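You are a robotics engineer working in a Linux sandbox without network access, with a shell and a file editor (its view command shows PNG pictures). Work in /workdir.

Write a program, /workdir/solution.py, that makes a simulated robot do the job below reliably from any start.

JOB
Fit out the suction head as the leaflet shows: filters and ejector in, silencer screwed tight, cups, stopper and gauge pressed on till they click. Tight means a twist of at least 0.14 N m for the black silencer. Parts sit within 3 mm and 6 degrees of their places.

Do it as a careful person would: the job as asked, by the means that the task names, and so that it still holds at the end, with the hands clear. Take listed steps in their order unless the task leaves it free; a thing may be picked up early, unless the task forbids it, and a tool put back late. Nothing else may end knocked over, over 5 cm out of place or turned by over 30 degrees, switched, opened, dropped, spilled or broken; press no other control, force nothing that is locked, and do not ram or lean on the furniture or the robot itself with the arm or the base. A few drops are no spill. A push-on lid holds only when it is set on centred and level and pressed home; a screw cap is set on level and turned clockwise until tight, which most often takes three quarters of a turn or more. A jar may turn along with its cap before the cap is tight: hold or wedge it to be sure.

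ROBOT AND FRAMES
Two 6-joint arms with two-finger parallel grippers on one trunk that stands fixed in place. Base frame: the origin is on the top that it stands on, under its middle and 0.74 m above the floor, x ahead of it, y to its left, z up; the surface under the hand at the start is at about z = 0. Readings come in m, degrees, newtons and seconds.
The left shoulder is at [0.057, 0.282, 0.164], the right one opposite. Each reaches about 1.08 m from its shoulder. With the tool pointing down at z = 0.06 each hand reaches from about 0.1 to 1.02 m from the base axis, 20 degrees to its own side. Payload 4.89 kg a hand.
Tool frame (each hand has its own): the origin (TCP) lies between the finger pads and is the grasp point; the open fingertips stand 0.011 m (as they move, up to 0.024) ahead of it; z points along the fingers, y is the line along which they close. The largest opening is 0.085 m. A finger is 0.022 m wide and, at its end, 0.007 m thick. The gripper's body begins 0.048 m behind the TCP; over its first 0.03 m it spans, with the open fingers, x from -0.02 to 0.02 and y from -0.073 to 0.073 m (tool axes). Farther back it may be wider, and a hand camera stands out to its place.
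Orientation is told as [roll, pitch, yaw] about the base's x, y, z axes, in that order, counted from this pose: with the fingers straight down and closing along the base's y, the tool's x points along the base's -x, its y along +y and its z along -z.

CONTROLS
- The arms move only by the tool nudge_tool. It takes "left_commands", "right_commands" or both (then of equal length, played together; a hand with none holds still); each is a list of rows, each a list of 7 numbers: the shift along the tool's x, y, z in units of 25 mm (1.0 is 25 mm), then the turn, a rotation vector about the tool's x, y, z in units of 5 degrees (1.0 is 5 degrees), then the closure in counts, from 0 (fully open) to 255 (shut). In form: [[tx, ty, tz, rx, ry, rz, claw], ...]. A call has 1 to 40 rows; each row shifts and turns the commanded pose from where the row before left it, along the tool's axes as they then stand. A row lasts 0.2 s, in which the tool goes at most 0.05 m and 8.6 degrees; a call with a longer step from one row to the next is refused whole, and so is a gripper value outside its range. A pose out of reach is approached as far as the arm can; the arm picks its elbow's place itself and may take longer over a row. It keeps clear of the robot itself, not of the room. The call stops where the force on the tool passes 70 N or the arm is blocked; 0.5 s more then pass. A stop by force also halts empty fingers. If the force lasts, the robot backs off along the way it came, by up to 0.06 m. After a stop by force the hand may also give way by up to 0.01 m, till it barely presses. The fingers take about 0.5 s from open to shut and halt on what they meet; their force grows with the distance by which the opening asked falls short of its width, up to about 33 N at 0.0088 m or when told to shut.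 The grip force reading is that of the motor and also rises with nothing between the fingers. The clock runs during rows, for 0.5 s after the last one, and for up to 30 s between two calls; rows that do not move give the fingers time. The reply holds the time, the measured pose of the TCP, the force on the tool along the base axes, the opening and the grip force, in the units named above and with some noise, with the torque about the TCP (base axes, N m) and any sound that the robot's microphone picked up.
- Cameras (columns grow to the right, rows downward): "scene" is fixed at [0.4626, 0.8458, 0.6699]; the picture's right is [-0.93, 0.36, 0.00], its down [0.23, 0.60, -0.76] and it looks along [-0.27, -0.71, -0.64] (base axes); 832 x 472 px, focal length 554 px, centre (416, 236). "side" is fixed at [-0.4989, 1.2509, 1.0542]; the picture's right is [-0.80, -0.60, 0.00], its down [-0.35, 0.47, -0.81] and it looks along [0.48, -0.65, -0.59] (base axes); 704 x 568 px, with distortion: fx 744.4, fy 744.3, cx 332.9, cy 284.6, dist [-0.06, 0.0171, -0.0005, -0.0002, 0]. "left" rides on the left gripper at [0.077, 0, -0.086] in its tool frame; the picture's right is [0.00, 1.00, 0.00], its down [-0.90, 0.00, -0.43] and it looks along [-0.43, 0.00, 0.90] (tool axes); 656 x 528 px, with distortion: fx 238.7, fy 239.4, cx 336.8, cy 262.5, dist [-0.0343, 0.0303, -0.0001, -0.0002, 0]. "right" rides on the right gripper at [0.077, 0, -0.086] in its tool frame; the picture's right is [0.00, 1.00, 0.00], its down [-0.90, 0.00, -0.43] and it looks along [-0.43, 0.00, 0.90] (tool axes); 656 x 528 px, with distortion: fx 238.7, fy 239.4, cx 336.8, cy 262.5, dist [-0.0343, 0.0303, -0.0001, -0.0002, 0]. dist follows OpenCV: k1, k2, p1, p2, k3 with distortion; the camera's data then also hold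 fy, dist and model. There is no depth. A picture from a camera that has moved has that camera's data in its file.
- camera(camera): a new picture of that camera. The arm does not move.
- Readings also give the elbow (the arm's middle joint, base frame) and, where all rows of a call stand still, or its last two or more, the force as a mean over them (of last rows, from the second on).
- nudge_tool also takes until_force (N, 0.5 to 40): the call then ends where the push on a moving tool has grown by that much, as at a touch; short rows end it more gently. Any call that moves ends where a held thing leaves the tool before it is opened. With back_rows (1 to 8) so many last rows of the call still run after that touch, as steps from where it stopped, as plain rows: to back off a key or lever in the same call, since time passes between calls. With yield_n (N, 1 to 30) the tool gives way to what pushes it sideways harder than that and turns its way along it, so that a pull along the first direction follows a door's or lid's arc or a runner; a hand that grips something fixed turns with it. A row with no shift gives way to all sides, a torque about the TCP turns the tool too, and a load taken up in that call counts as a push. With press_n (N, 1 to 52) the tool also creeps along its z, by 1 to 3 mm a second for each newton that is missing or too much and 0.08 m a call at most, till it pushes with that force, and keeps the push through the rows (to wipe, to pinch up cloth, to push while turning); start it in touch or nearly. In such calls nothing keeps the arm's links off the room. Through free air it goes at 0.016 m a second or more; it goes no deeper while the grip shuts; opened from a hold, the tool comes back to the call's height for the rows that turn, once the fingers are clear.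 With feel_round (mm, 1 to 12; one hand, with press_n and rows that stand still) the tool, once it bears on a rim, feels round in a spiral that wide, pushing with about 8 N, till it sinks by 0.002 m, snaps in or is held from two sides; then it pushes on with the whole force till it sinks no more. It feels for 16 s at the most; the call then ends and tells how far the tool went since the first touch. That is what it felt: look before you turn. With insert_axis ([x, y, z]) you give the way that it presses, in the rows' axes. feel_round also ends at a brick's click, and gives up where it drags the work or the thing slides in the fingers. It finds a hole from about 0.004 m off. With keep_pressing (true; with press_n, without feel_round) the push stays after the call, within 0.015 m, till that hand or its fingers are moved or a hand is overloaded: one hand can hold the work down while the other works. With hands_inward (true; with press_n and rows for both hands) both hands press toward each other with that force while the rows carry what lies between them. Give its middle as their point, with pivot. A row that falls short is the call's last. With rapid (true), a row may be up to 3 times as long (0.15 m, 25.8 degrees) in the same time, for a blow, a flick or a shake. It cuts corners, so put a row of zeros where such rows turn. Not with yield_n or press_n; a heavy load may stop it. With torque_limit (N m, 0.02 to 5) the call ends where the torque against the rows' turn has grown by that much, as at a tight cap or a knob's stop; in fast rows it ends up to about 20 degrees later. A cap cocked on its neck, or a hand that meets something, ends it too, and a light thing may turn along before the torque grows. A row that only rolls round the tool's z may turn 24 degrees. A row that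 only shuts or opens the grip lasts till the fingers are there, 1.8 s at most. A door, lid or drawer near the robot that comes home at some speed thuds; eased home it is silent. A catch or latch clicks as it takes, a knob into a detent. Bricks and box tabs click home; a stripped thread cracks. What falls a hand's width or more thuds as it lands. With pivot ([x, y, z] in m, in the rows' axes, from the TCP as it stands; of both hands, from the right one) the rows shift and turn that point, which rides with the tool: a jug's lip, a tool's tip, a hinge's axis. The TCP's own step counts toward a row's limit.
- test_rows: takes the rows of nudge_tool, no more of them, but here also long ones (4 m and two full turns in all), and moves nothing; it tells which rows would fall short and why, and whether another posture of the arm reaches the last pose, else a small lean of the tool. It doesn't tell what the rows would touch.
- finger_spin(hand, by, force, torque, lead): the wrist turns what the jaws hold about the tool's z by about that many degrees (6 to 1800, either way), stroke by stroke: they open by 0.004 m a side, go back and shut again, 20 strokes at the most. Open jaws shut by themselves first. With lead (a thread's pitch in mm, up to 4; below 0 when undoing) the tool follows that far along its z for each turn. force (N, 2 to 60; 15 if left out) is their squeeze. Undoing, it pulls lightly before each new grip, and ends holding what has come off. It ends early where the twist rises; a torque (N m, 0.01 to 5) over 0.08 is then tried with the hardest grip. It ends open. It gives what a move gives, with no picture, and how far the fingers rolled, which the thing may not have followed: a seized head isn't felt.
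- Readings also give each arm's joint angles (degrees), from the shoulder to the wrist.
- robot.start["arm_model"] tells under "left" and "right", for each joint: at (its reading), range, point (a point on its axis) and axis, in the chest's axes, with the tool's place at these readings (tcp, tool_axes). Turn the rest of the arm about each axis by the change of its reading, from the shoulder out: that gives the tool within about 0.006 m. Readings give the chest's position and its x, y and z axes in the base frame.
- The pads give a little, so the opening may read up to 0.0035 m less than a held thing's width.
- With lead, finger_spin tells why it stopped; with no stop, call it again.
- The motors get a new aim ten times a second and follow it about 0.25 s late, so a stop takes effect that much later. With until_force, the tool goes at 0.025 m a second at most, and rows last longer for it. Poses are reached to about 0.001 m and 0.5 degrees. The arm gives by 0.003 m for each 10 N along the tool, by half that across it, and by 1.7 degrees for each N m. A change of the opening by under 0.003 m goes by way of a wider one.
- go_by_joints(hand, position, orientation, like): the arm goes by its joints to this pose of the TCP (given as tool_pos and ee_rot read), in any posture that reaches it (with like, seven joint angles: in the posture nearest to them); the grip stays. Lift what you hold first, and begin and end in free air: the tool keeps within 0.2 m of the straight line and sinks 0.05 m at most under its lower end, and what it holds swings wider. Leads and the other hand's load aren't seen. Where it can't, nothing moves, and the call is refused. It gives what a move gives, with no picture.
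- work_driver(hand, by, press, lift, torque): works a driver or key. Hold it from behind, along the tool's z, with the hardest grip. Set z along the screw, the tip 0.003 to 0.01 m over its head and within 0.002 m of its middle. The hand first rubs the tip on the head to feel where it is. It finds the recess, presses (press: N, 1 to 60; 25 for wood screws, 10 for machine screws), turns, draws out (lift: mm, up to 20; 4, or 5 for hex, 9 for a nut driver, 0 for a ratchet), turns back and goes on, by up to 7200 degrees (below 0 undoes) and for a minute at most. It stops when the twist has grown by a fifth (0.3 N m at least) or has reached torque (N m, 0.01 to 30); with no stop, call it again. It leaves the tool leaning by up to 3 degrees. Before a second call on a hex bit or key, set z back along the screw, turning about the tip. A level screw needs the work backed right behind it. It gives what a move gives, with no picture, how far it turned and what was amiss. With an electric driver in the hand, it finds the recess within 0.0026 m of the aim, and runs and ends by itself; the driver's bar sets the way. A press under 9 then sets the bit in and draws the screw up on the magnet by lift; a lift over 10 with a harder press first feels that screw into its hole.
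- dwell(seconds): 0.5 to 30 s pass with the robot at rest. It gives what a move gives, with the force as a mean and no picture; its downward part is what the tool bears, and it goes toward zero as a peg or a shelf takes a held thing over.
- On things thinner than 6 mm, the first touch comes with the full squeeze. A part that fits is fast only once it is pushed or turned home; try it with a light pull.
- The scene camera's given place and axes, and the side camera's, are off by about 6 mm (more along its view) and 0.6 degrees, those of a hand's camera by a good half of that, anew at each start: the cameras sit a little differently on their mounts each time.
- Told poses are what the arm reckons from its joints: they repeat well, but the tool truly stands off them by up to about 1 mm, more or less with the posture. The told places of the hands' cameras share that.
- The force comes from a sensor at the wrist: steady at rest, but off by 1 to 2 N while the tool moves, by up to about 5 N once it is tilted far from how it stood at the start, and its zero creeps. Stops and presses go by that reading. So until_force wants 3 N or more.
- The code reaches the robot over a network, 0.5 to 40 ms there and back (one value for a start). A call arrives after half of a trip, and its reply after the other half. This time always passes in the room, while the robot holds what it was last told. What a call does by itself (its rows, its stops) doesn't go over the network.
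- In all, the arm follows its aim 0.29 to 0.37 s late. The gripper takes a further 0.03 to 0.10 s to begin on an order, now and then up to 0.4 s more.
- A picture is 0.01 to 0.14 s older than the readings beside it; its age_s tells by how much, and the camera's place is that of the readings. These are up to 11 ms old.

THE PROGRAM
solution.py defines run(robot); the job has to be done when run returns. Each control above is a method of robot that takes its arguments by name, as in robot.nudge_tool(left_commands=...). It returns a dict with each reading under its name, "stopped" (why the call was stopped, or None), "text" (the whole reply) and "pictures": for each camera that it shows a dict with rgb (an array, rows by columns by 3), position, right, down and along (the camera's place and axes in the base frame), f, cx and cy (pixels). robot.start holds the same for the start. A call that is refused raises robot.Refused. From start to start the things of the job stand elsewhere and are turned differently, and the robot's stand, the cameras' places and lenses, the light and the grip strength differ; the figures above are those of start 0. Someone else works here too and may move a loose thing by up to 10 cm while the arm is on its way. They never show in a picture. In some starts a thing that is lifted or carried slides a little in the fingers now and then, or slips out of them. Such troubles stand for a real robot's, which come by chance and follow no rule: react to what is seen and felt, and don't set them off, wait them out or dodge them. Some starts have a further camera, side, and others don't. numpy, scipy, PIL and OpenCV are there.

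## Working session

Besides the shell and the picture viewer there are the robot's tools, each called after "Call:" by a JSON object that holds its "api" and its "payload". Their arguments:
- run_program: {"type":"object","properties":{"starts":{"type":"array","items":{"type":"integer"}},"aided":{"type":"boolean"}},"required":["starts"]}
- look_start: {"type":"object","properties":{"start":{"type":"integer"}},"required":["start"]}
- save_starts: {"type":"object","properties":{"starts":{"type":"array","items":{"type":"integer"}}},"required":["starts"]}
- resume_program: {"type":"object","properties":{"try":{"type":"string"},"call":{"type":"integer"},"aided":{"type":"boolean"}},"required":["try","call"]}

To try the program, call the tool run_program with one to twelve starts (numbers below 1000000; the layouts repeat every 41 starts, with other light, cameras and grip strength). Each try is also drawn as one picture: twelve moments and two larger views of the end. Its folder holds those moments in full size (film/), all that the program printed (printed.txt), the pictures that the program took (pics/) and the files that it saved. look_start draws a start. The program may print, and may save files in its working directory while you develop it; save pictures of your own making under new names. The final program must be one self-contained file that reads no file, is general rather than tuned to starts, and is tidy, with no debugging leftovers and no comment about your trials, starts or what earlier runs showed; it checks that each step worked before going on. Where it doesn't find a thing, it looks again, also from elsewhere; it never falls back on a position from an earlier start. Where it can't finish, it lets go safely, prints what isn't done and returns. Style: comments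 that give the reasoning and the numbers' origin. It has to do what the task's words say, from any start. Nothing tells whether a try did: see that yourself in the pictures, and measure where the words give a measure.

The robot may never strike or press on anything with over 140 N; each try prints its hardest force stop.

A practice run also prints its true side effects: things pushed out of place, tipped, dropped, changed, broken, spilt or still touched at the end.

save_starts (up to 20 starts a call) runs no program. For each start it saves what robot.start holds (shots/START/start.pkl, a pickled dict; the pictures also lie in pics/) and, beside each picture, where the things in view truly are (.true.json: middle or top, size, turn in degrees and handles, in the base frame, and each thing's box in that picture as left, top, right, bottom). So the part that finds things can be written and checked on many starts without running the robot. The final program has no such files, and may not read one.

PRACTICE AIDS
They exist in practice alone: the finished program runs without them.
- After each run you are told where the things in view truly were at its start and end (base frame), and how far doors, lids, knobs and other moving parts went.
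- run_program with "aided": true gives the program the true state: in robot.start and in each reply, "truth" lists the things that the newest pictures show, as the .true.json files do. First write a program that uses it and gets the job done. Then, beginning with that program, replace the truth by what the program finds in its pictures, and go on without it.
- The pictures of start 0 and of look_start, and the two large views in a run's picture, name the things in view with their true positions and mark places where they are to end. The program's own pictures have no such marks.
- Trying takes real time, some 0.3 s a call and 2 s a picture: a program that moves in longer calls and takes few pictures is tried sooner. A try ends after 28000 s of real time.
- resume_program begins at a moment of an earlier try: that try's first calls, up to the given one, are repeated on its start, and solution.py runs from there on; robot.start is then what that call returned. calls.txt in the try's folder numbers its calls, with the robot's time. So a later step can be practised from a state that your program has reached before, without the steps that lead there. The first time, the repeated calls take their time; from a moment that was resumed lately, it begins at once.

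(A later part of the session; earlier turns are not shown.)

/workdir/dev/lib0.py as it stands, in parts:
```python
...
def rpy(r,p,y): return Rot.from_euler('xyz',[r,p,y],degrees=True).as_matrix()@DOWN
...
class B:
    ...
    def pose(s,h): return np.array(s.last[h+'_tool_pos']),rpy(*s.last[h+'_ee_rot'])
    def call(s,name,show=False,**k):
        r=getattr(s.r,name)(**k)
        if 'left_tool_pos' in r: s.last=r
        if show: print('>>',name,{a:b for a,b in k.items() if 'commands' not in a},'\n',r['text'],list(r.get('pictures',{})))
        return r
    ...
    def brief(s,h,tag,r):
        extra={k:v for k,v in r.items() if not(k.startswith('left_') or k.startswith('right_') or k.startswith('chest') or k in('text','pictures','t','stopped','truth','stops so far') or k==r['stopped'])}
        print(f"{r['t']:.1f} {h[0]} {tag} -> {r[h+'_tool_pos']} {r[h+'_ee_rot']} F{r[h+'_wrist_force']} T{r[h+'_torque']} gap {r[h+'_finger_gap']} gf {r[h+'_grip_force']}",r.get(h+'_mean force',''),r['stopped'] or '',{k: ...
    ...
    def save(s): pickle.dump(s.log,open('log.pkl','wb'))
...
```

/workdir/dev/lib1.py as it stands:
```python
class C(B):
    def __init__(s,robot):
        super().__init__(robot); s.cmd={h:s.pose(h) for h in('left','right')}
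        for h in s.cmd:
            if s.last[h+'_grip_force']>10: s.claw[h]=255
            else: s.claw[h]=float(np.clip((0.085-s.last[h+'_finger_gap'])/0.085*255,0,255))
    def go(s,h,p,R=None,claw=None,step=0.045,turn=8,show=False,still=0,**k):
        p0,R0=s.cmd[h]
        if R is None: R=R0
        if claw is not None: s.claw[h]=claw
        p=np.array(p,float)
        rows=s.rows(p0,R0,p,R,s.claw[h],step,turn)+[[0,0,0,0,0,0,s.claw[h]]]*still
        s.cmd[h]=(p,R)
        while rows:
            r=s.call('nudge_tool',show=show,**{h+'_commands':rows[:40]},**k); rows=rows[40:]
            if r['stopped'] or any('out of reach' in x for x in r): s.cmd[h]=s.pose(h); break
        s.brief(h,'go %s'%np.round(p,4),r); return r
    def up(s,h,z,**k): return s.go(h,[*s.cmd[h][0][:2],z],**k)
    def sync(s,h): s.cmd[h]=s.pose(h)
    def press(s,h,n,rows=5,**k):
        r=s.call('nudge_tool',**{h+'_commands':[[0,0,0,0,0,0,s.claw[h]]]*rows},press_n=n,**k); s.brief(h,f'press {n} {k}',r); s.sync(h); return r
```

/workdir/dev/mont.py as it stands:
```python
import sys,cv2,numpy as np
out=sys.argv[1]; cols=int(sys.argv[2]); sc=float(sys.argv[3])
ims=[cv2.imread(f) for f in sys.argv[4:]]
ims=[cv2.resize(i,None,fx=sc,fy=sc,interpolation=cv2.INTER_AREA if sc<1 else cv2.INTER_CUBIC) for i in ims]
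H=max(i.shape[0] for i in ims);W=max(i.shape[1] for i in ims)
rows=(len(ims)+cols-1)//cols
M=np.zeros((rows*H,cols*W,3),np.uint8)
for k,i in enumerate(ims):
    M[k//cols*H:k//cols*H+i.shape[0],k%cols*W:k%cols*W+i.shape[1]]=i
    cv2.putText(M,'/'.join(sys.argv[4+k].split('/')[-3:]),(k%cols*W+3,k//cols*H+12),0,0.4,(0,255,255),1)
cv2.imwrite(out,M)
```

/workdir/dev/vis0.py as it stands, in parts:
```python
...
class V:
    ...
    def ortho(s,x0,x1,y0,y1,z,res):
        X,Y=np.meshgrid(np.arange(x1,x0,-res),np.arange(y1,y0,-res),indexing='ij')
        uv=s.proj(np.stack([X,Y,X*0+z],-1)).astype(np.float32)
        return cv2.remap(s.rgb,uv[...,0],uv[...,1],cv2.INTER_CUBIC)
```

View /tmp/m.png

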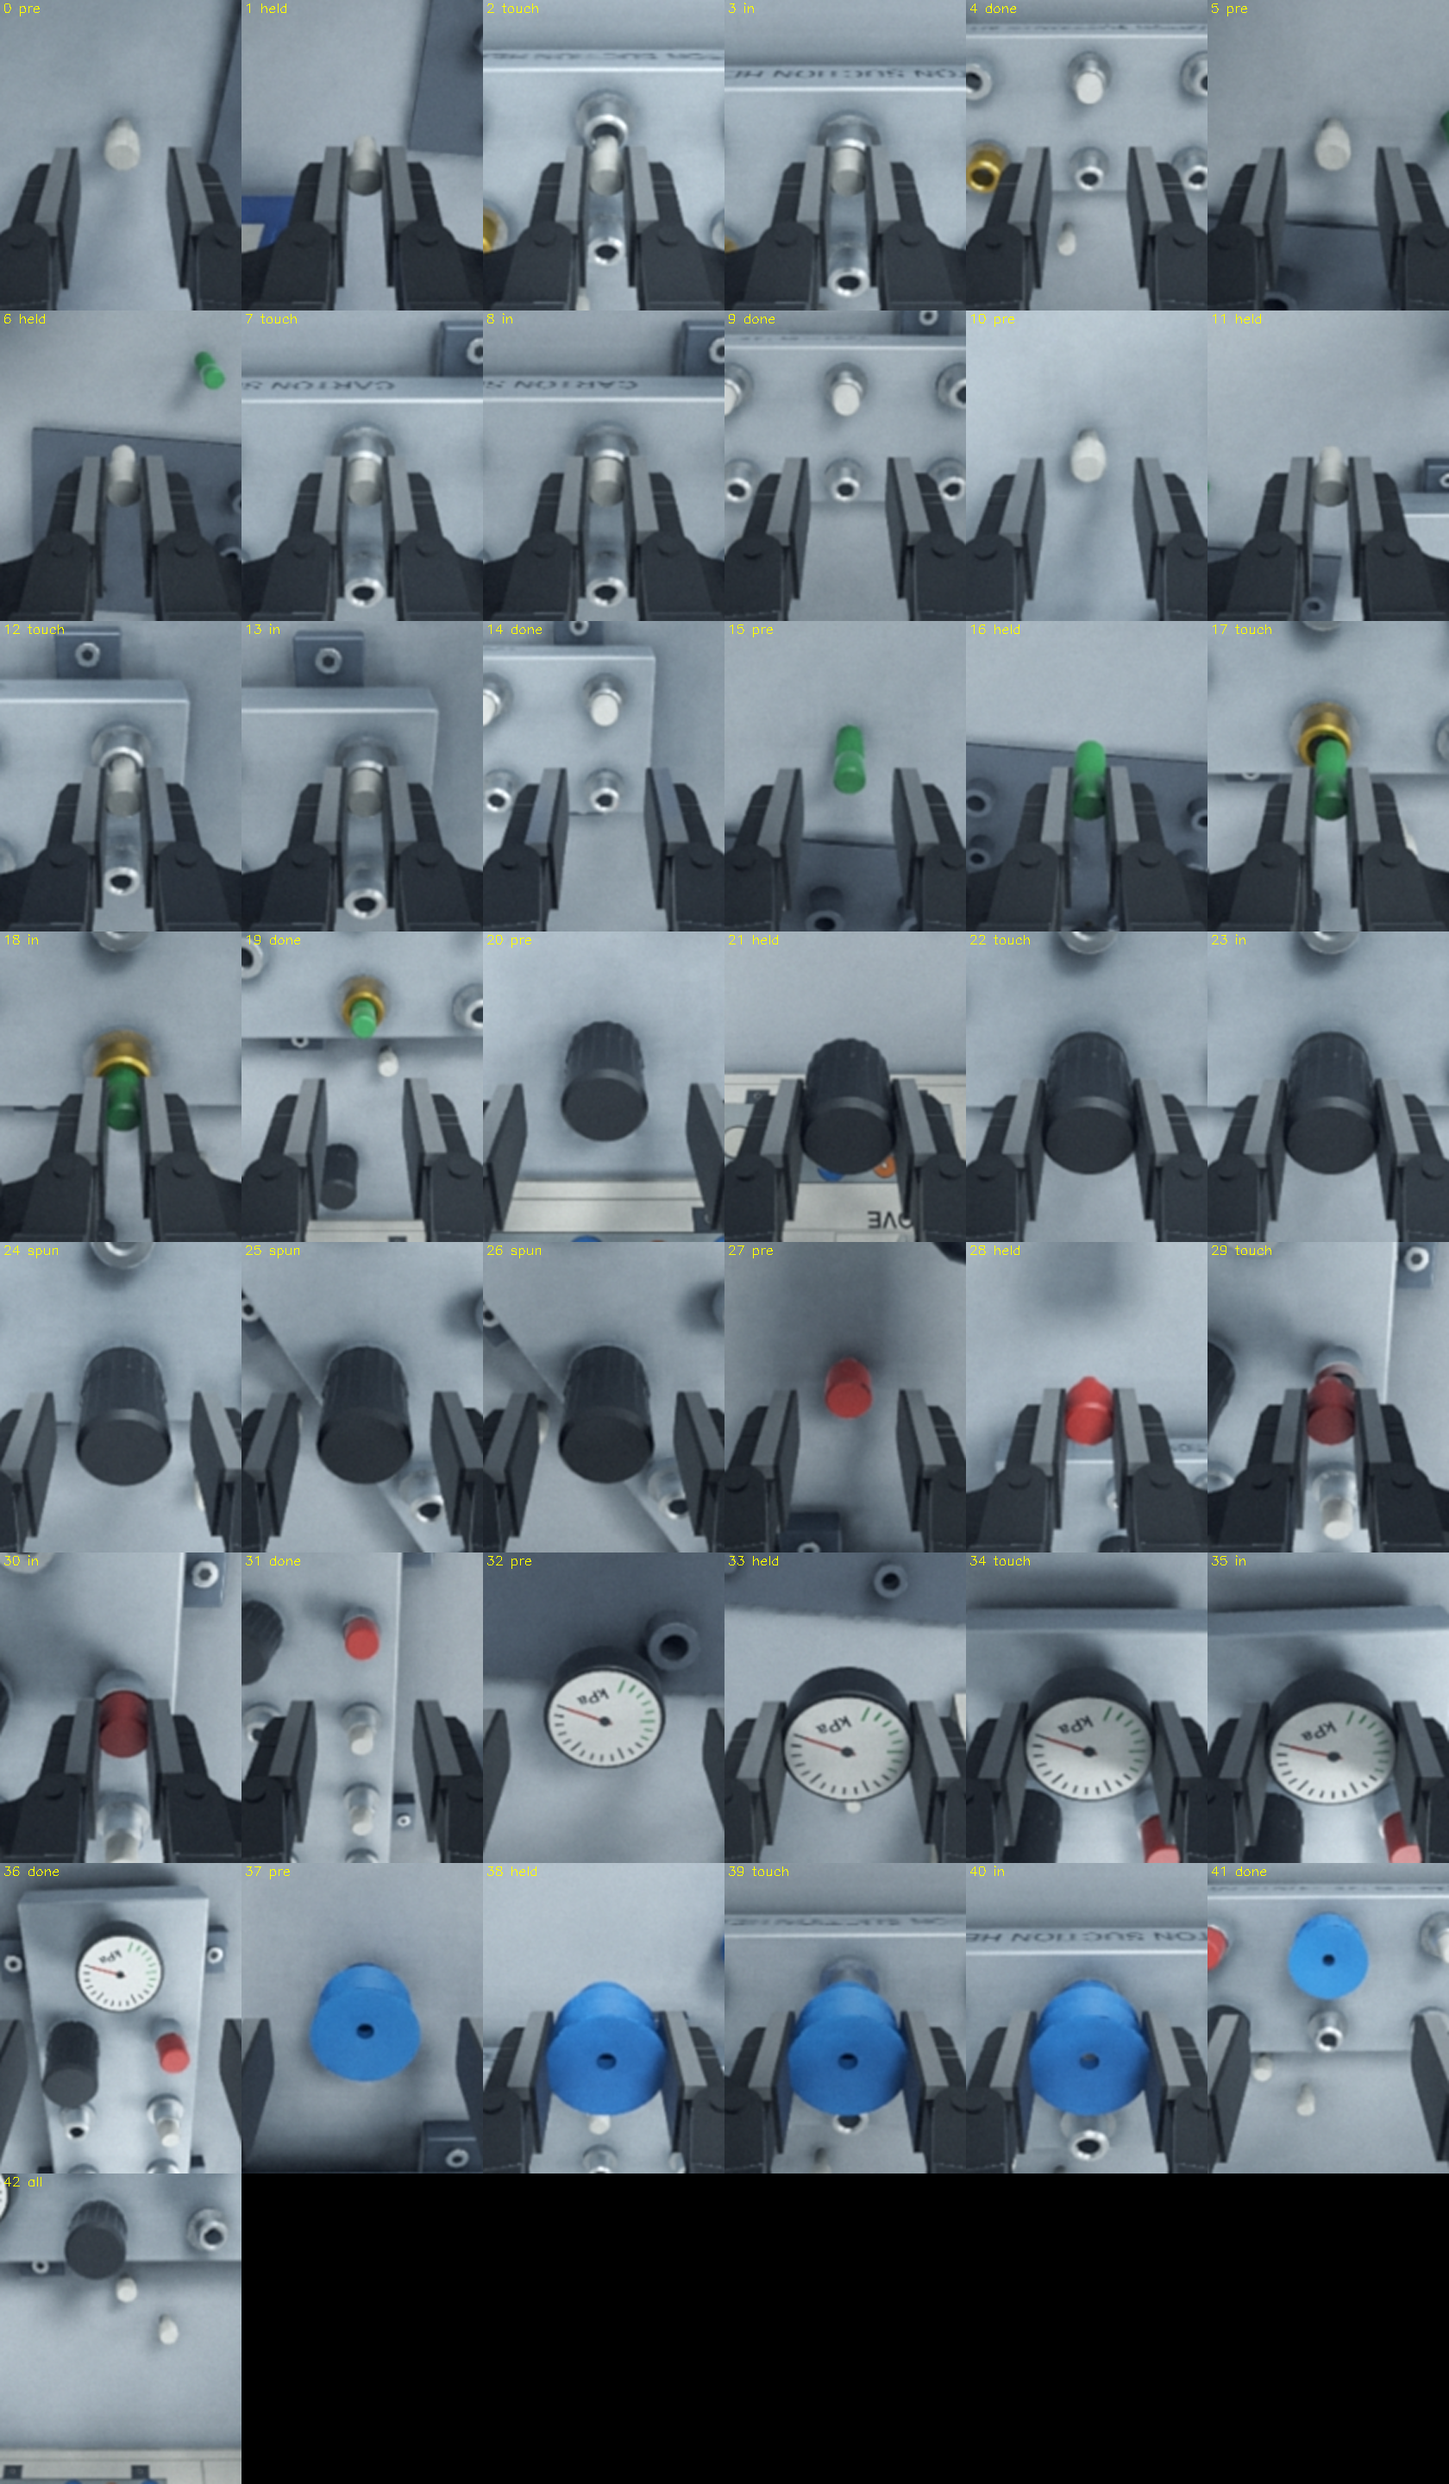

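```bash
cd /workdir; python3 dev/mont.py /tmp/m.png 3 0.9 shots/{4,5,6,13,17,20}/pics/000_side.png
```

```text
(no output)
```

View /tmp/m.png

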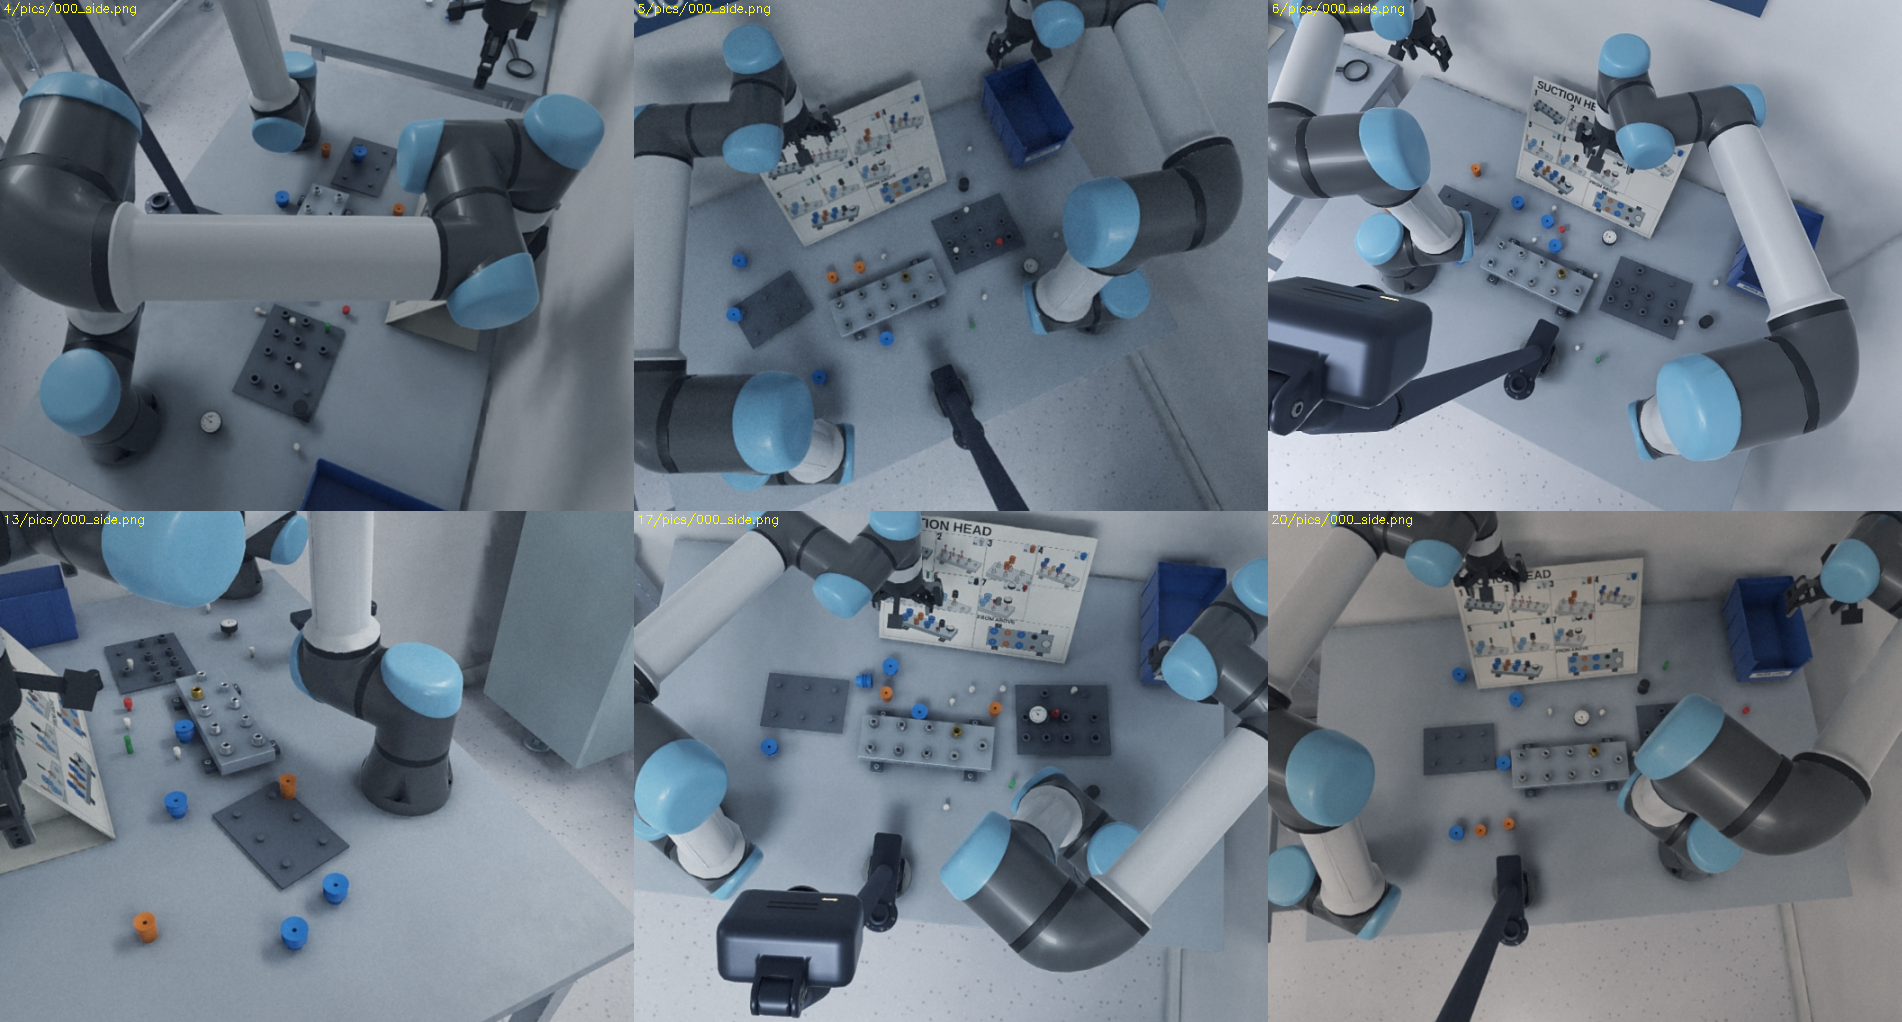

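```bash
cd /workdir/dev; cat > t3.py <<'E'
from vis0 import *
ims=[]
for s,c in [(17,'side'),(6,'side'),(20,'side')]:
    d=pickle.load(open(f'../shots/{s}/start.pkl','rb')); v=V(d['pictures'][c]); row=[]
    for z in (0,-0.74):
        o=v.ortho(-0.3,0.9,-1.1,0.9,z,0.0025)[:480,:800,::-1].copy()
        for k in range(0,800,40): o[::4,k]=(0,0,255); cv2.putText(o,'%.1f'%(0.9-k*0.0025),(k,10),0,.35,(0,255,255))
        for k in range(0,480,40): o[k,::4]=(0,0,255); cv2.putText(o,'%.1f'%(0.9-k*0.0025),(0,k),0,.35,(0,255,255))
        row.append(o)
    ims.append(np.hstack(row))
cv2.imwrite('/tmp/m.png',np.vstack(ims))
E
python3 t3.py
```

```text
(no output)
```

View /tmp/m.png

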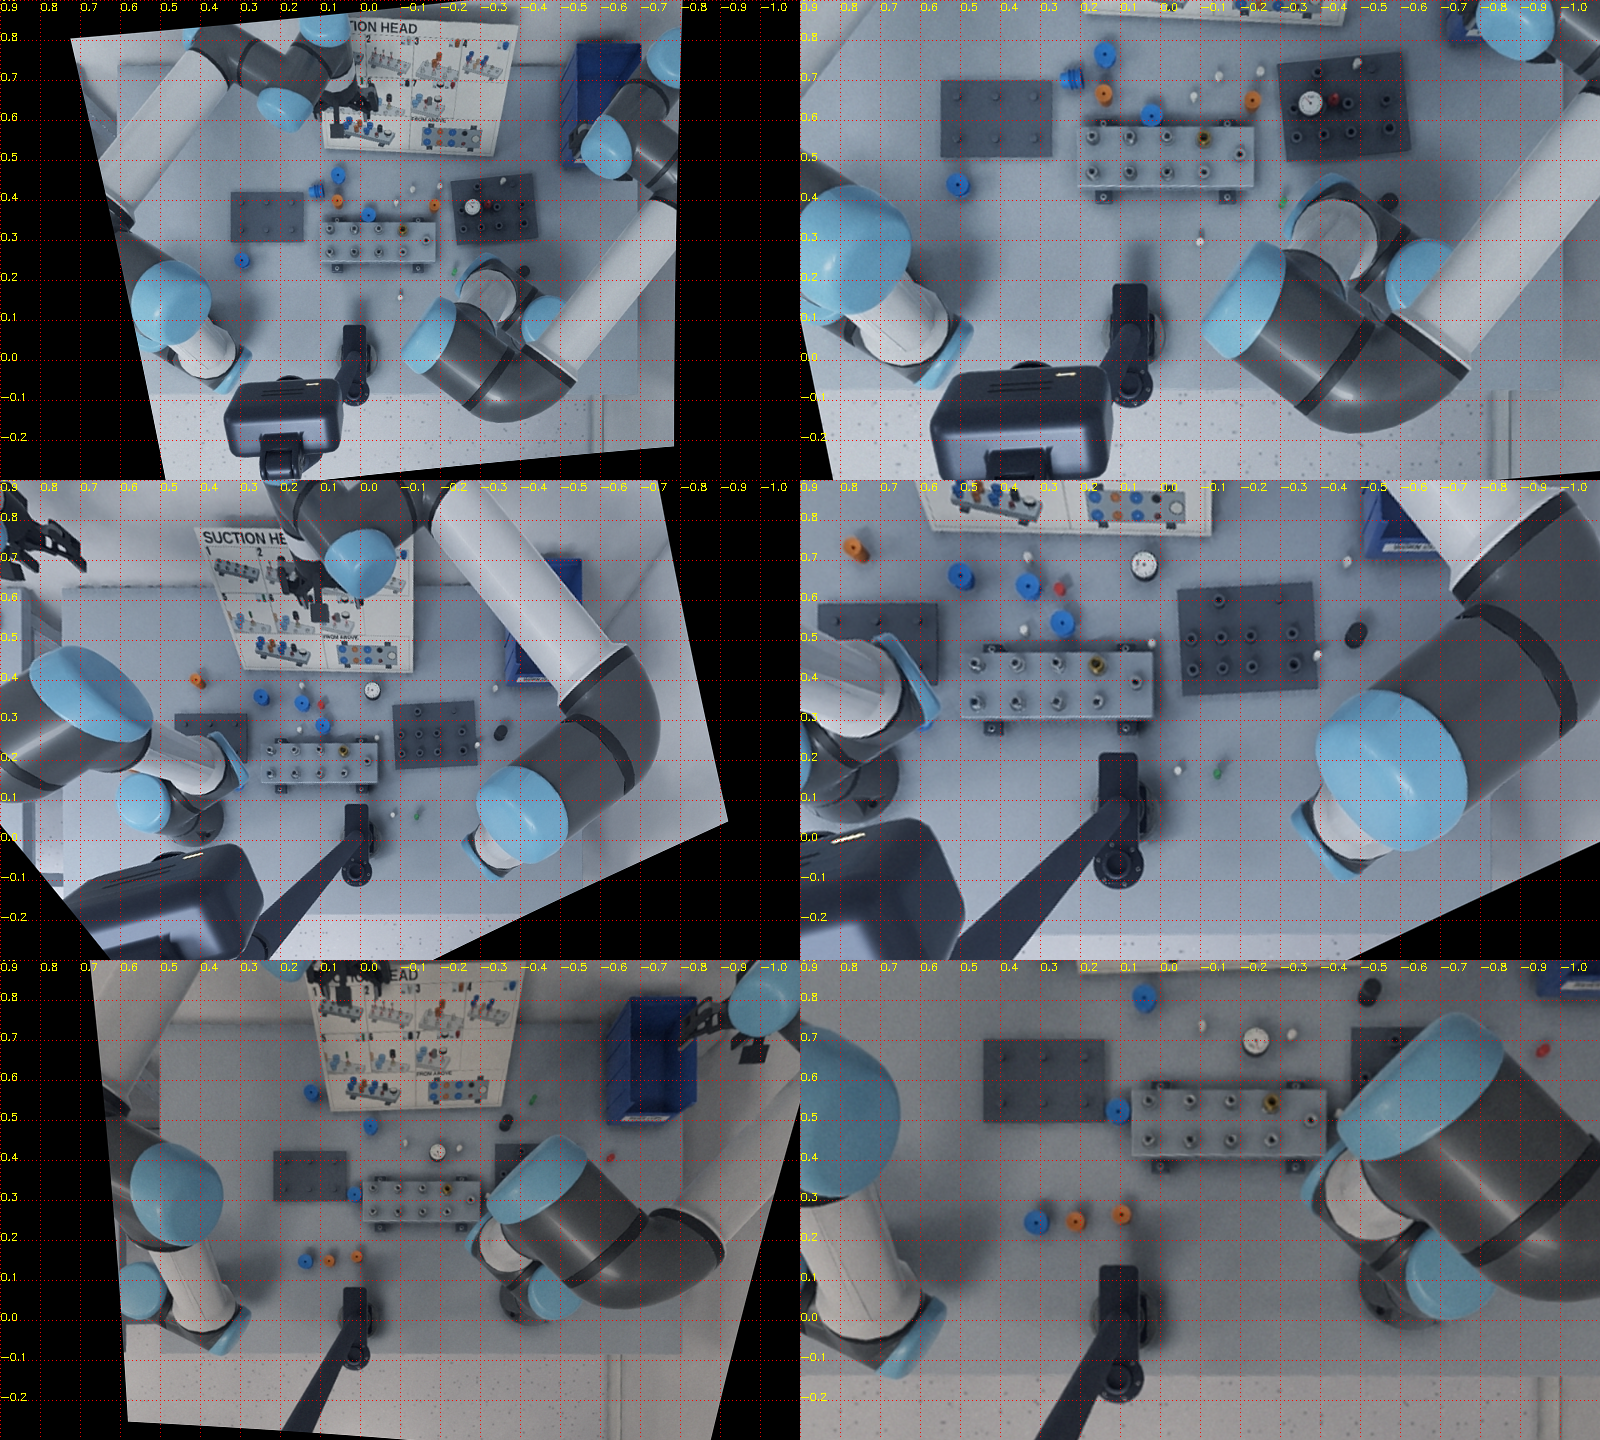

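```bash
cd /workdir/dev; cat > t4.py <<'E'
import numpy as np,pickle,glob
from scipy.spatial.transform import Rotation as Rot
from scipy.optimize import least_squares
from lib0 import rpy
Z=np.array([0,0,1.])
def fk(q,m,c):
    q=np.radians(q); er=np.array([np.cos(q[0]),np.sin(q[0]),0]); et=np.cross(Z,er)
    lean=lambda a:np.sin(a)*er+np.cos(a)*Z
    ph=q[1]+q[2]-q[3]; u=lean(ph+np.pi/2); d=-lean(ph)
    W=np.array([0.06,-0.42,c[0]])+c[1]*lean(q[1])+c[2]*lean(q[1]+q[2])+c[3]*et+c[4]*u
    a=np.sin(q[4])*d+np.cos(q[4])*et
    x=-u*np.cos(q[5])-np.cross(a,u)*np.sin(q[5])
    M=np.diag([1,m,1.]); return M@(W+c[5]*a), M@np.c_[x,np.cross(a,x),a]@M
D=[]
for f in glob.glob('../runs/*/log.pkl'):
    D+=[l['last'] for l in pickle.load(open(f,'rb'))]
D+=[pickle.load(open(f,'rb')) for f in glob.glob('../shots/*/start.pkl')]
def res(c):
    r=[]
    for d in D:
        for h,m in(('left',-1),('right',1)):
            q=np.delete(d[h+'_joint angles'],2); p,R=fk(q,m,c)
            r.append(np.r_[(p-d[h+'_tool_pos'])*1000,np.degrees(Rot.from_matrix(R.T@rpy(*d[h+'_ee_rot'])).as_rotvec())])
    return np.array(r)
c0=np.array([.164,.425,.392,.134,.1,.242]); print(np.abs(res(c0)).max(0),res(c0).mean(0))
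s=least_squares(lambda c:res(c)[:,:3].ravel(),c0); print(s.x,np.abs(res(s.x)).max(0))
E
python3 t4.py
```

```text
[0.75475792 0.87965238 0.88054584 0.14954974 0.12113032 0.11001886] [-0.10379804  0.0203943  -0.0542373  -0.01105405 -0.02922015 -0.00561705]
[0.16440678 0.42469526 0.39227318 0.13402731 0.09983795 0.24197931] [0.80706007 0.88758964 0.95162331 0.14954974 0.12113032 0.11001886]
```

```bash
cd /workdir/dev; cat > kin0.py <<'E'
UP=np.array([0,0,1.])
SIGN={'left':-1,'right':1}
def fk(q,h):
    q=np.radians(q); er=np.array([np.cos(q[0]),np.sin(q[0]),0]); et=np.cross(UP,er)
    lean=lambda a:np.sin(a)*er+np.cos(a)*UP
    ph=q[1]+q[2]-q[3]; u=lean(ph+np.pi/2); d=-lean(ph)
    W=np.array([0.06,-0.42,.164])+.425*lean(q[1])+.392*lean(q[1]+q[2])+.134*et+.1*u
    a=np.sin(q[4])*d+np.cos(q[4])*et
    x=-u*np.cos(q[5])-np.cross(a,u)*np.sin(q[5])
    M=np.diag([1,SIGN[h],1.]); return M@(W+.242*a), M@np.c_[x,np.cross(a,x),a]@M
def ik(p,R,h):
    M=np.diag([1,SIGN[h],1.]); p=M@p; R=M@R@M; a=R[:,2]; x=R[:,0]
    W=p-.242*a-[0.06,-0.42,.164]; r=np.hypot(W[0],W[1])
    if r<0.135: return None
    q1=np.arctan2(W[1],W[0])-np.arcsin(.134/r); er=np.array([np.cos(q1),np.sin(q1),0]); et=np.cross(UP,er)
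    u=np.cross(a,et); u/=np.linalg.norm(u); P=W-.1*u; rho=P@er
    c=(rho**2+P[2]**2-.425**2-.392**2)/(2*.425*.392)
    if abs(c)>1: return None
    q3=np.arccos(c); q2=np.arctan2(rho,P[2])-np.arctan2(.392*np.sin(q3),.425+.392*c)
    return np.degrees([q1,q2,q3,q2+q3-np.arctan2(-u[2],u@er),np.arccos(a@et),np.arctan2(-x@np.cross(a,u),-x@u)])
LO=np.array([-170,-95,2,-66,-170,-175]); HI=np.array([170,112,164,273,170,175])
def jrows(b,h,p,R):
    p0,R0=b.cmd[h]; q0=ik(p0,R0,h); q1=ik(np.array(p,float),R,h)
    if q1 is None or (q1<LO+2).any() or (q1>HI-2).any(): return None
    for n in range(1,200):
        P=[fk(q0+(q1-q0)*t,h) for t in np.linspace(0,1,n+1)]
        rows=[b.rows(*A,*B_,b.claw[h],n=1)[0] for A,B_ in zip(P,P[1:])]
        if max(np.linalg.norm(r[:3]) for r in rows)<1.9 and max(np.linalg.norm(r[3:6]) for r in rows)<1.68: return rows
def jgo(b,h,p,R):
    rows=jrows(b,h,p,R)
    if rows is None: print('no ik',h,p); return False
    b.cmd[h]=(np.array(p,float),R)
    while rows:
        r=b.call('nudge_tool',**{h+'_commands':rows[:40]}); rows=rows[40:]
        if r['stopped'] or any('out of reach' in x for x in r): b.sync(h); b.brief(h,'SHORT',r); return False
    return True
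E
cat > e5.py <<'E'
def run(robot):
    b=C(robot); T={}
    def pic(h,tag):
        b.call('dwell',seconds=0.5)
        p=b.pic(h,tag)
        for t in b.log[-1]['truth']: T[t['name'],tuple(t['centre'])]=t
        return p
    for h in('left','right'):
        p=b.pose(h)[0]; b.go(h,[p[0]-0.1,p[1],0.36]); jgo(b,h,[0.40,-0.46*SIGN[h],0.28],rpy(0,0,0))
    brass=[]
    for h in('left','right'):
        s=-SIGN[h]
        for p,pit in [((0.40,0.46,0.28),0),((0.36,0.50,0.24),25),((0.42,0.15,0.26),0),((0.25,0.12,0.26),0)]:
            jgo(b,h,[p[0],p[1]*s,p[2]],rpy(0,pit,0)); P=pic(h,'survey')
            i=P['rgb'].astype(float)+5; m=((np.log(i[...,1]/i[...,2])>0.5)&(abs(np.log(i[...,0]/i[...,1])-0.17)<0.13)).astype(np.uint8); m[290:]=0
            n,lab,st,ce=cv2.connectedComponentsWithStats(m)
            for k in range(1,n):
                d=P['right']*(ce[k][0]-P['cx'])/P['f']+P['down']*(ce[k][1]-P['cy'])/P['f']+P['along']
                X=P['position']+d*(0.046-P['position'][2])/d[2]
                if 0.15<X[0]<0.4 and abs(X[1])<0.3: brass.append((st[k,4],X[0],X[1]))
        jgo(b,h,[0.40,0.46*s,0.28],rpy(0,0,0))
    c=np.array(max(brass)[1:])+[-0.028,0.058]; print('head',c)
    for h in('left','right'):
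        s=-SIGN[h]
        for yaw in (0,90,-90):
            d=np.array([np.cos(np.radians(yaw)),np.sin(np.radians(yaw))])
            jgo(b,h,[*(c+0.05*d),0.13],rpy(0,0,yaw)); pic(h,'calib')
        b.up(h,0.2)
        todo=[t for t in T.values() if t['centre'][1]*s>0 and t['size'][0]<0.05]
        seen=set()
        for t in sorted(todo,key=lambda t:-t['tilt']):
            key=(t['name'],t['tilt']>3,t['foot_top_z'][0]>0.003)
            if key in seen: continue
            X=np.array(t['centre']); X[2]=t['foot_top_z'][1]
            rad=np.hypot(X[0]-0.06,X[1]-0.42*s)
            if rad<0.27 or X[0]>0.46 or np.hypot(*X[:2])<0.17: continue
            seen.add(key)
            if not jgo(b,h,[X[0],X[1],0.16],rpy(0,0,0)): continue
            b.go(h,[X[0]+0.06,X[1],0.11+(X[0]>0.38)*0.02]); pic(h,'nadir %s'%list(t['centre']))
            b.go(h,[X[0],X[1],0.085]); pic(h,'near %s'%list(t['centre'])); b.up(h,0.16)
        b.up(h,0.26); jgo(b,h,[0.40,0.46*s,0.28],rpy(0,0,0))
    b.save()
E
cat lib0.py lib1.py kin0.py e5.py > ../solution.py
```

```text
(no output)
```

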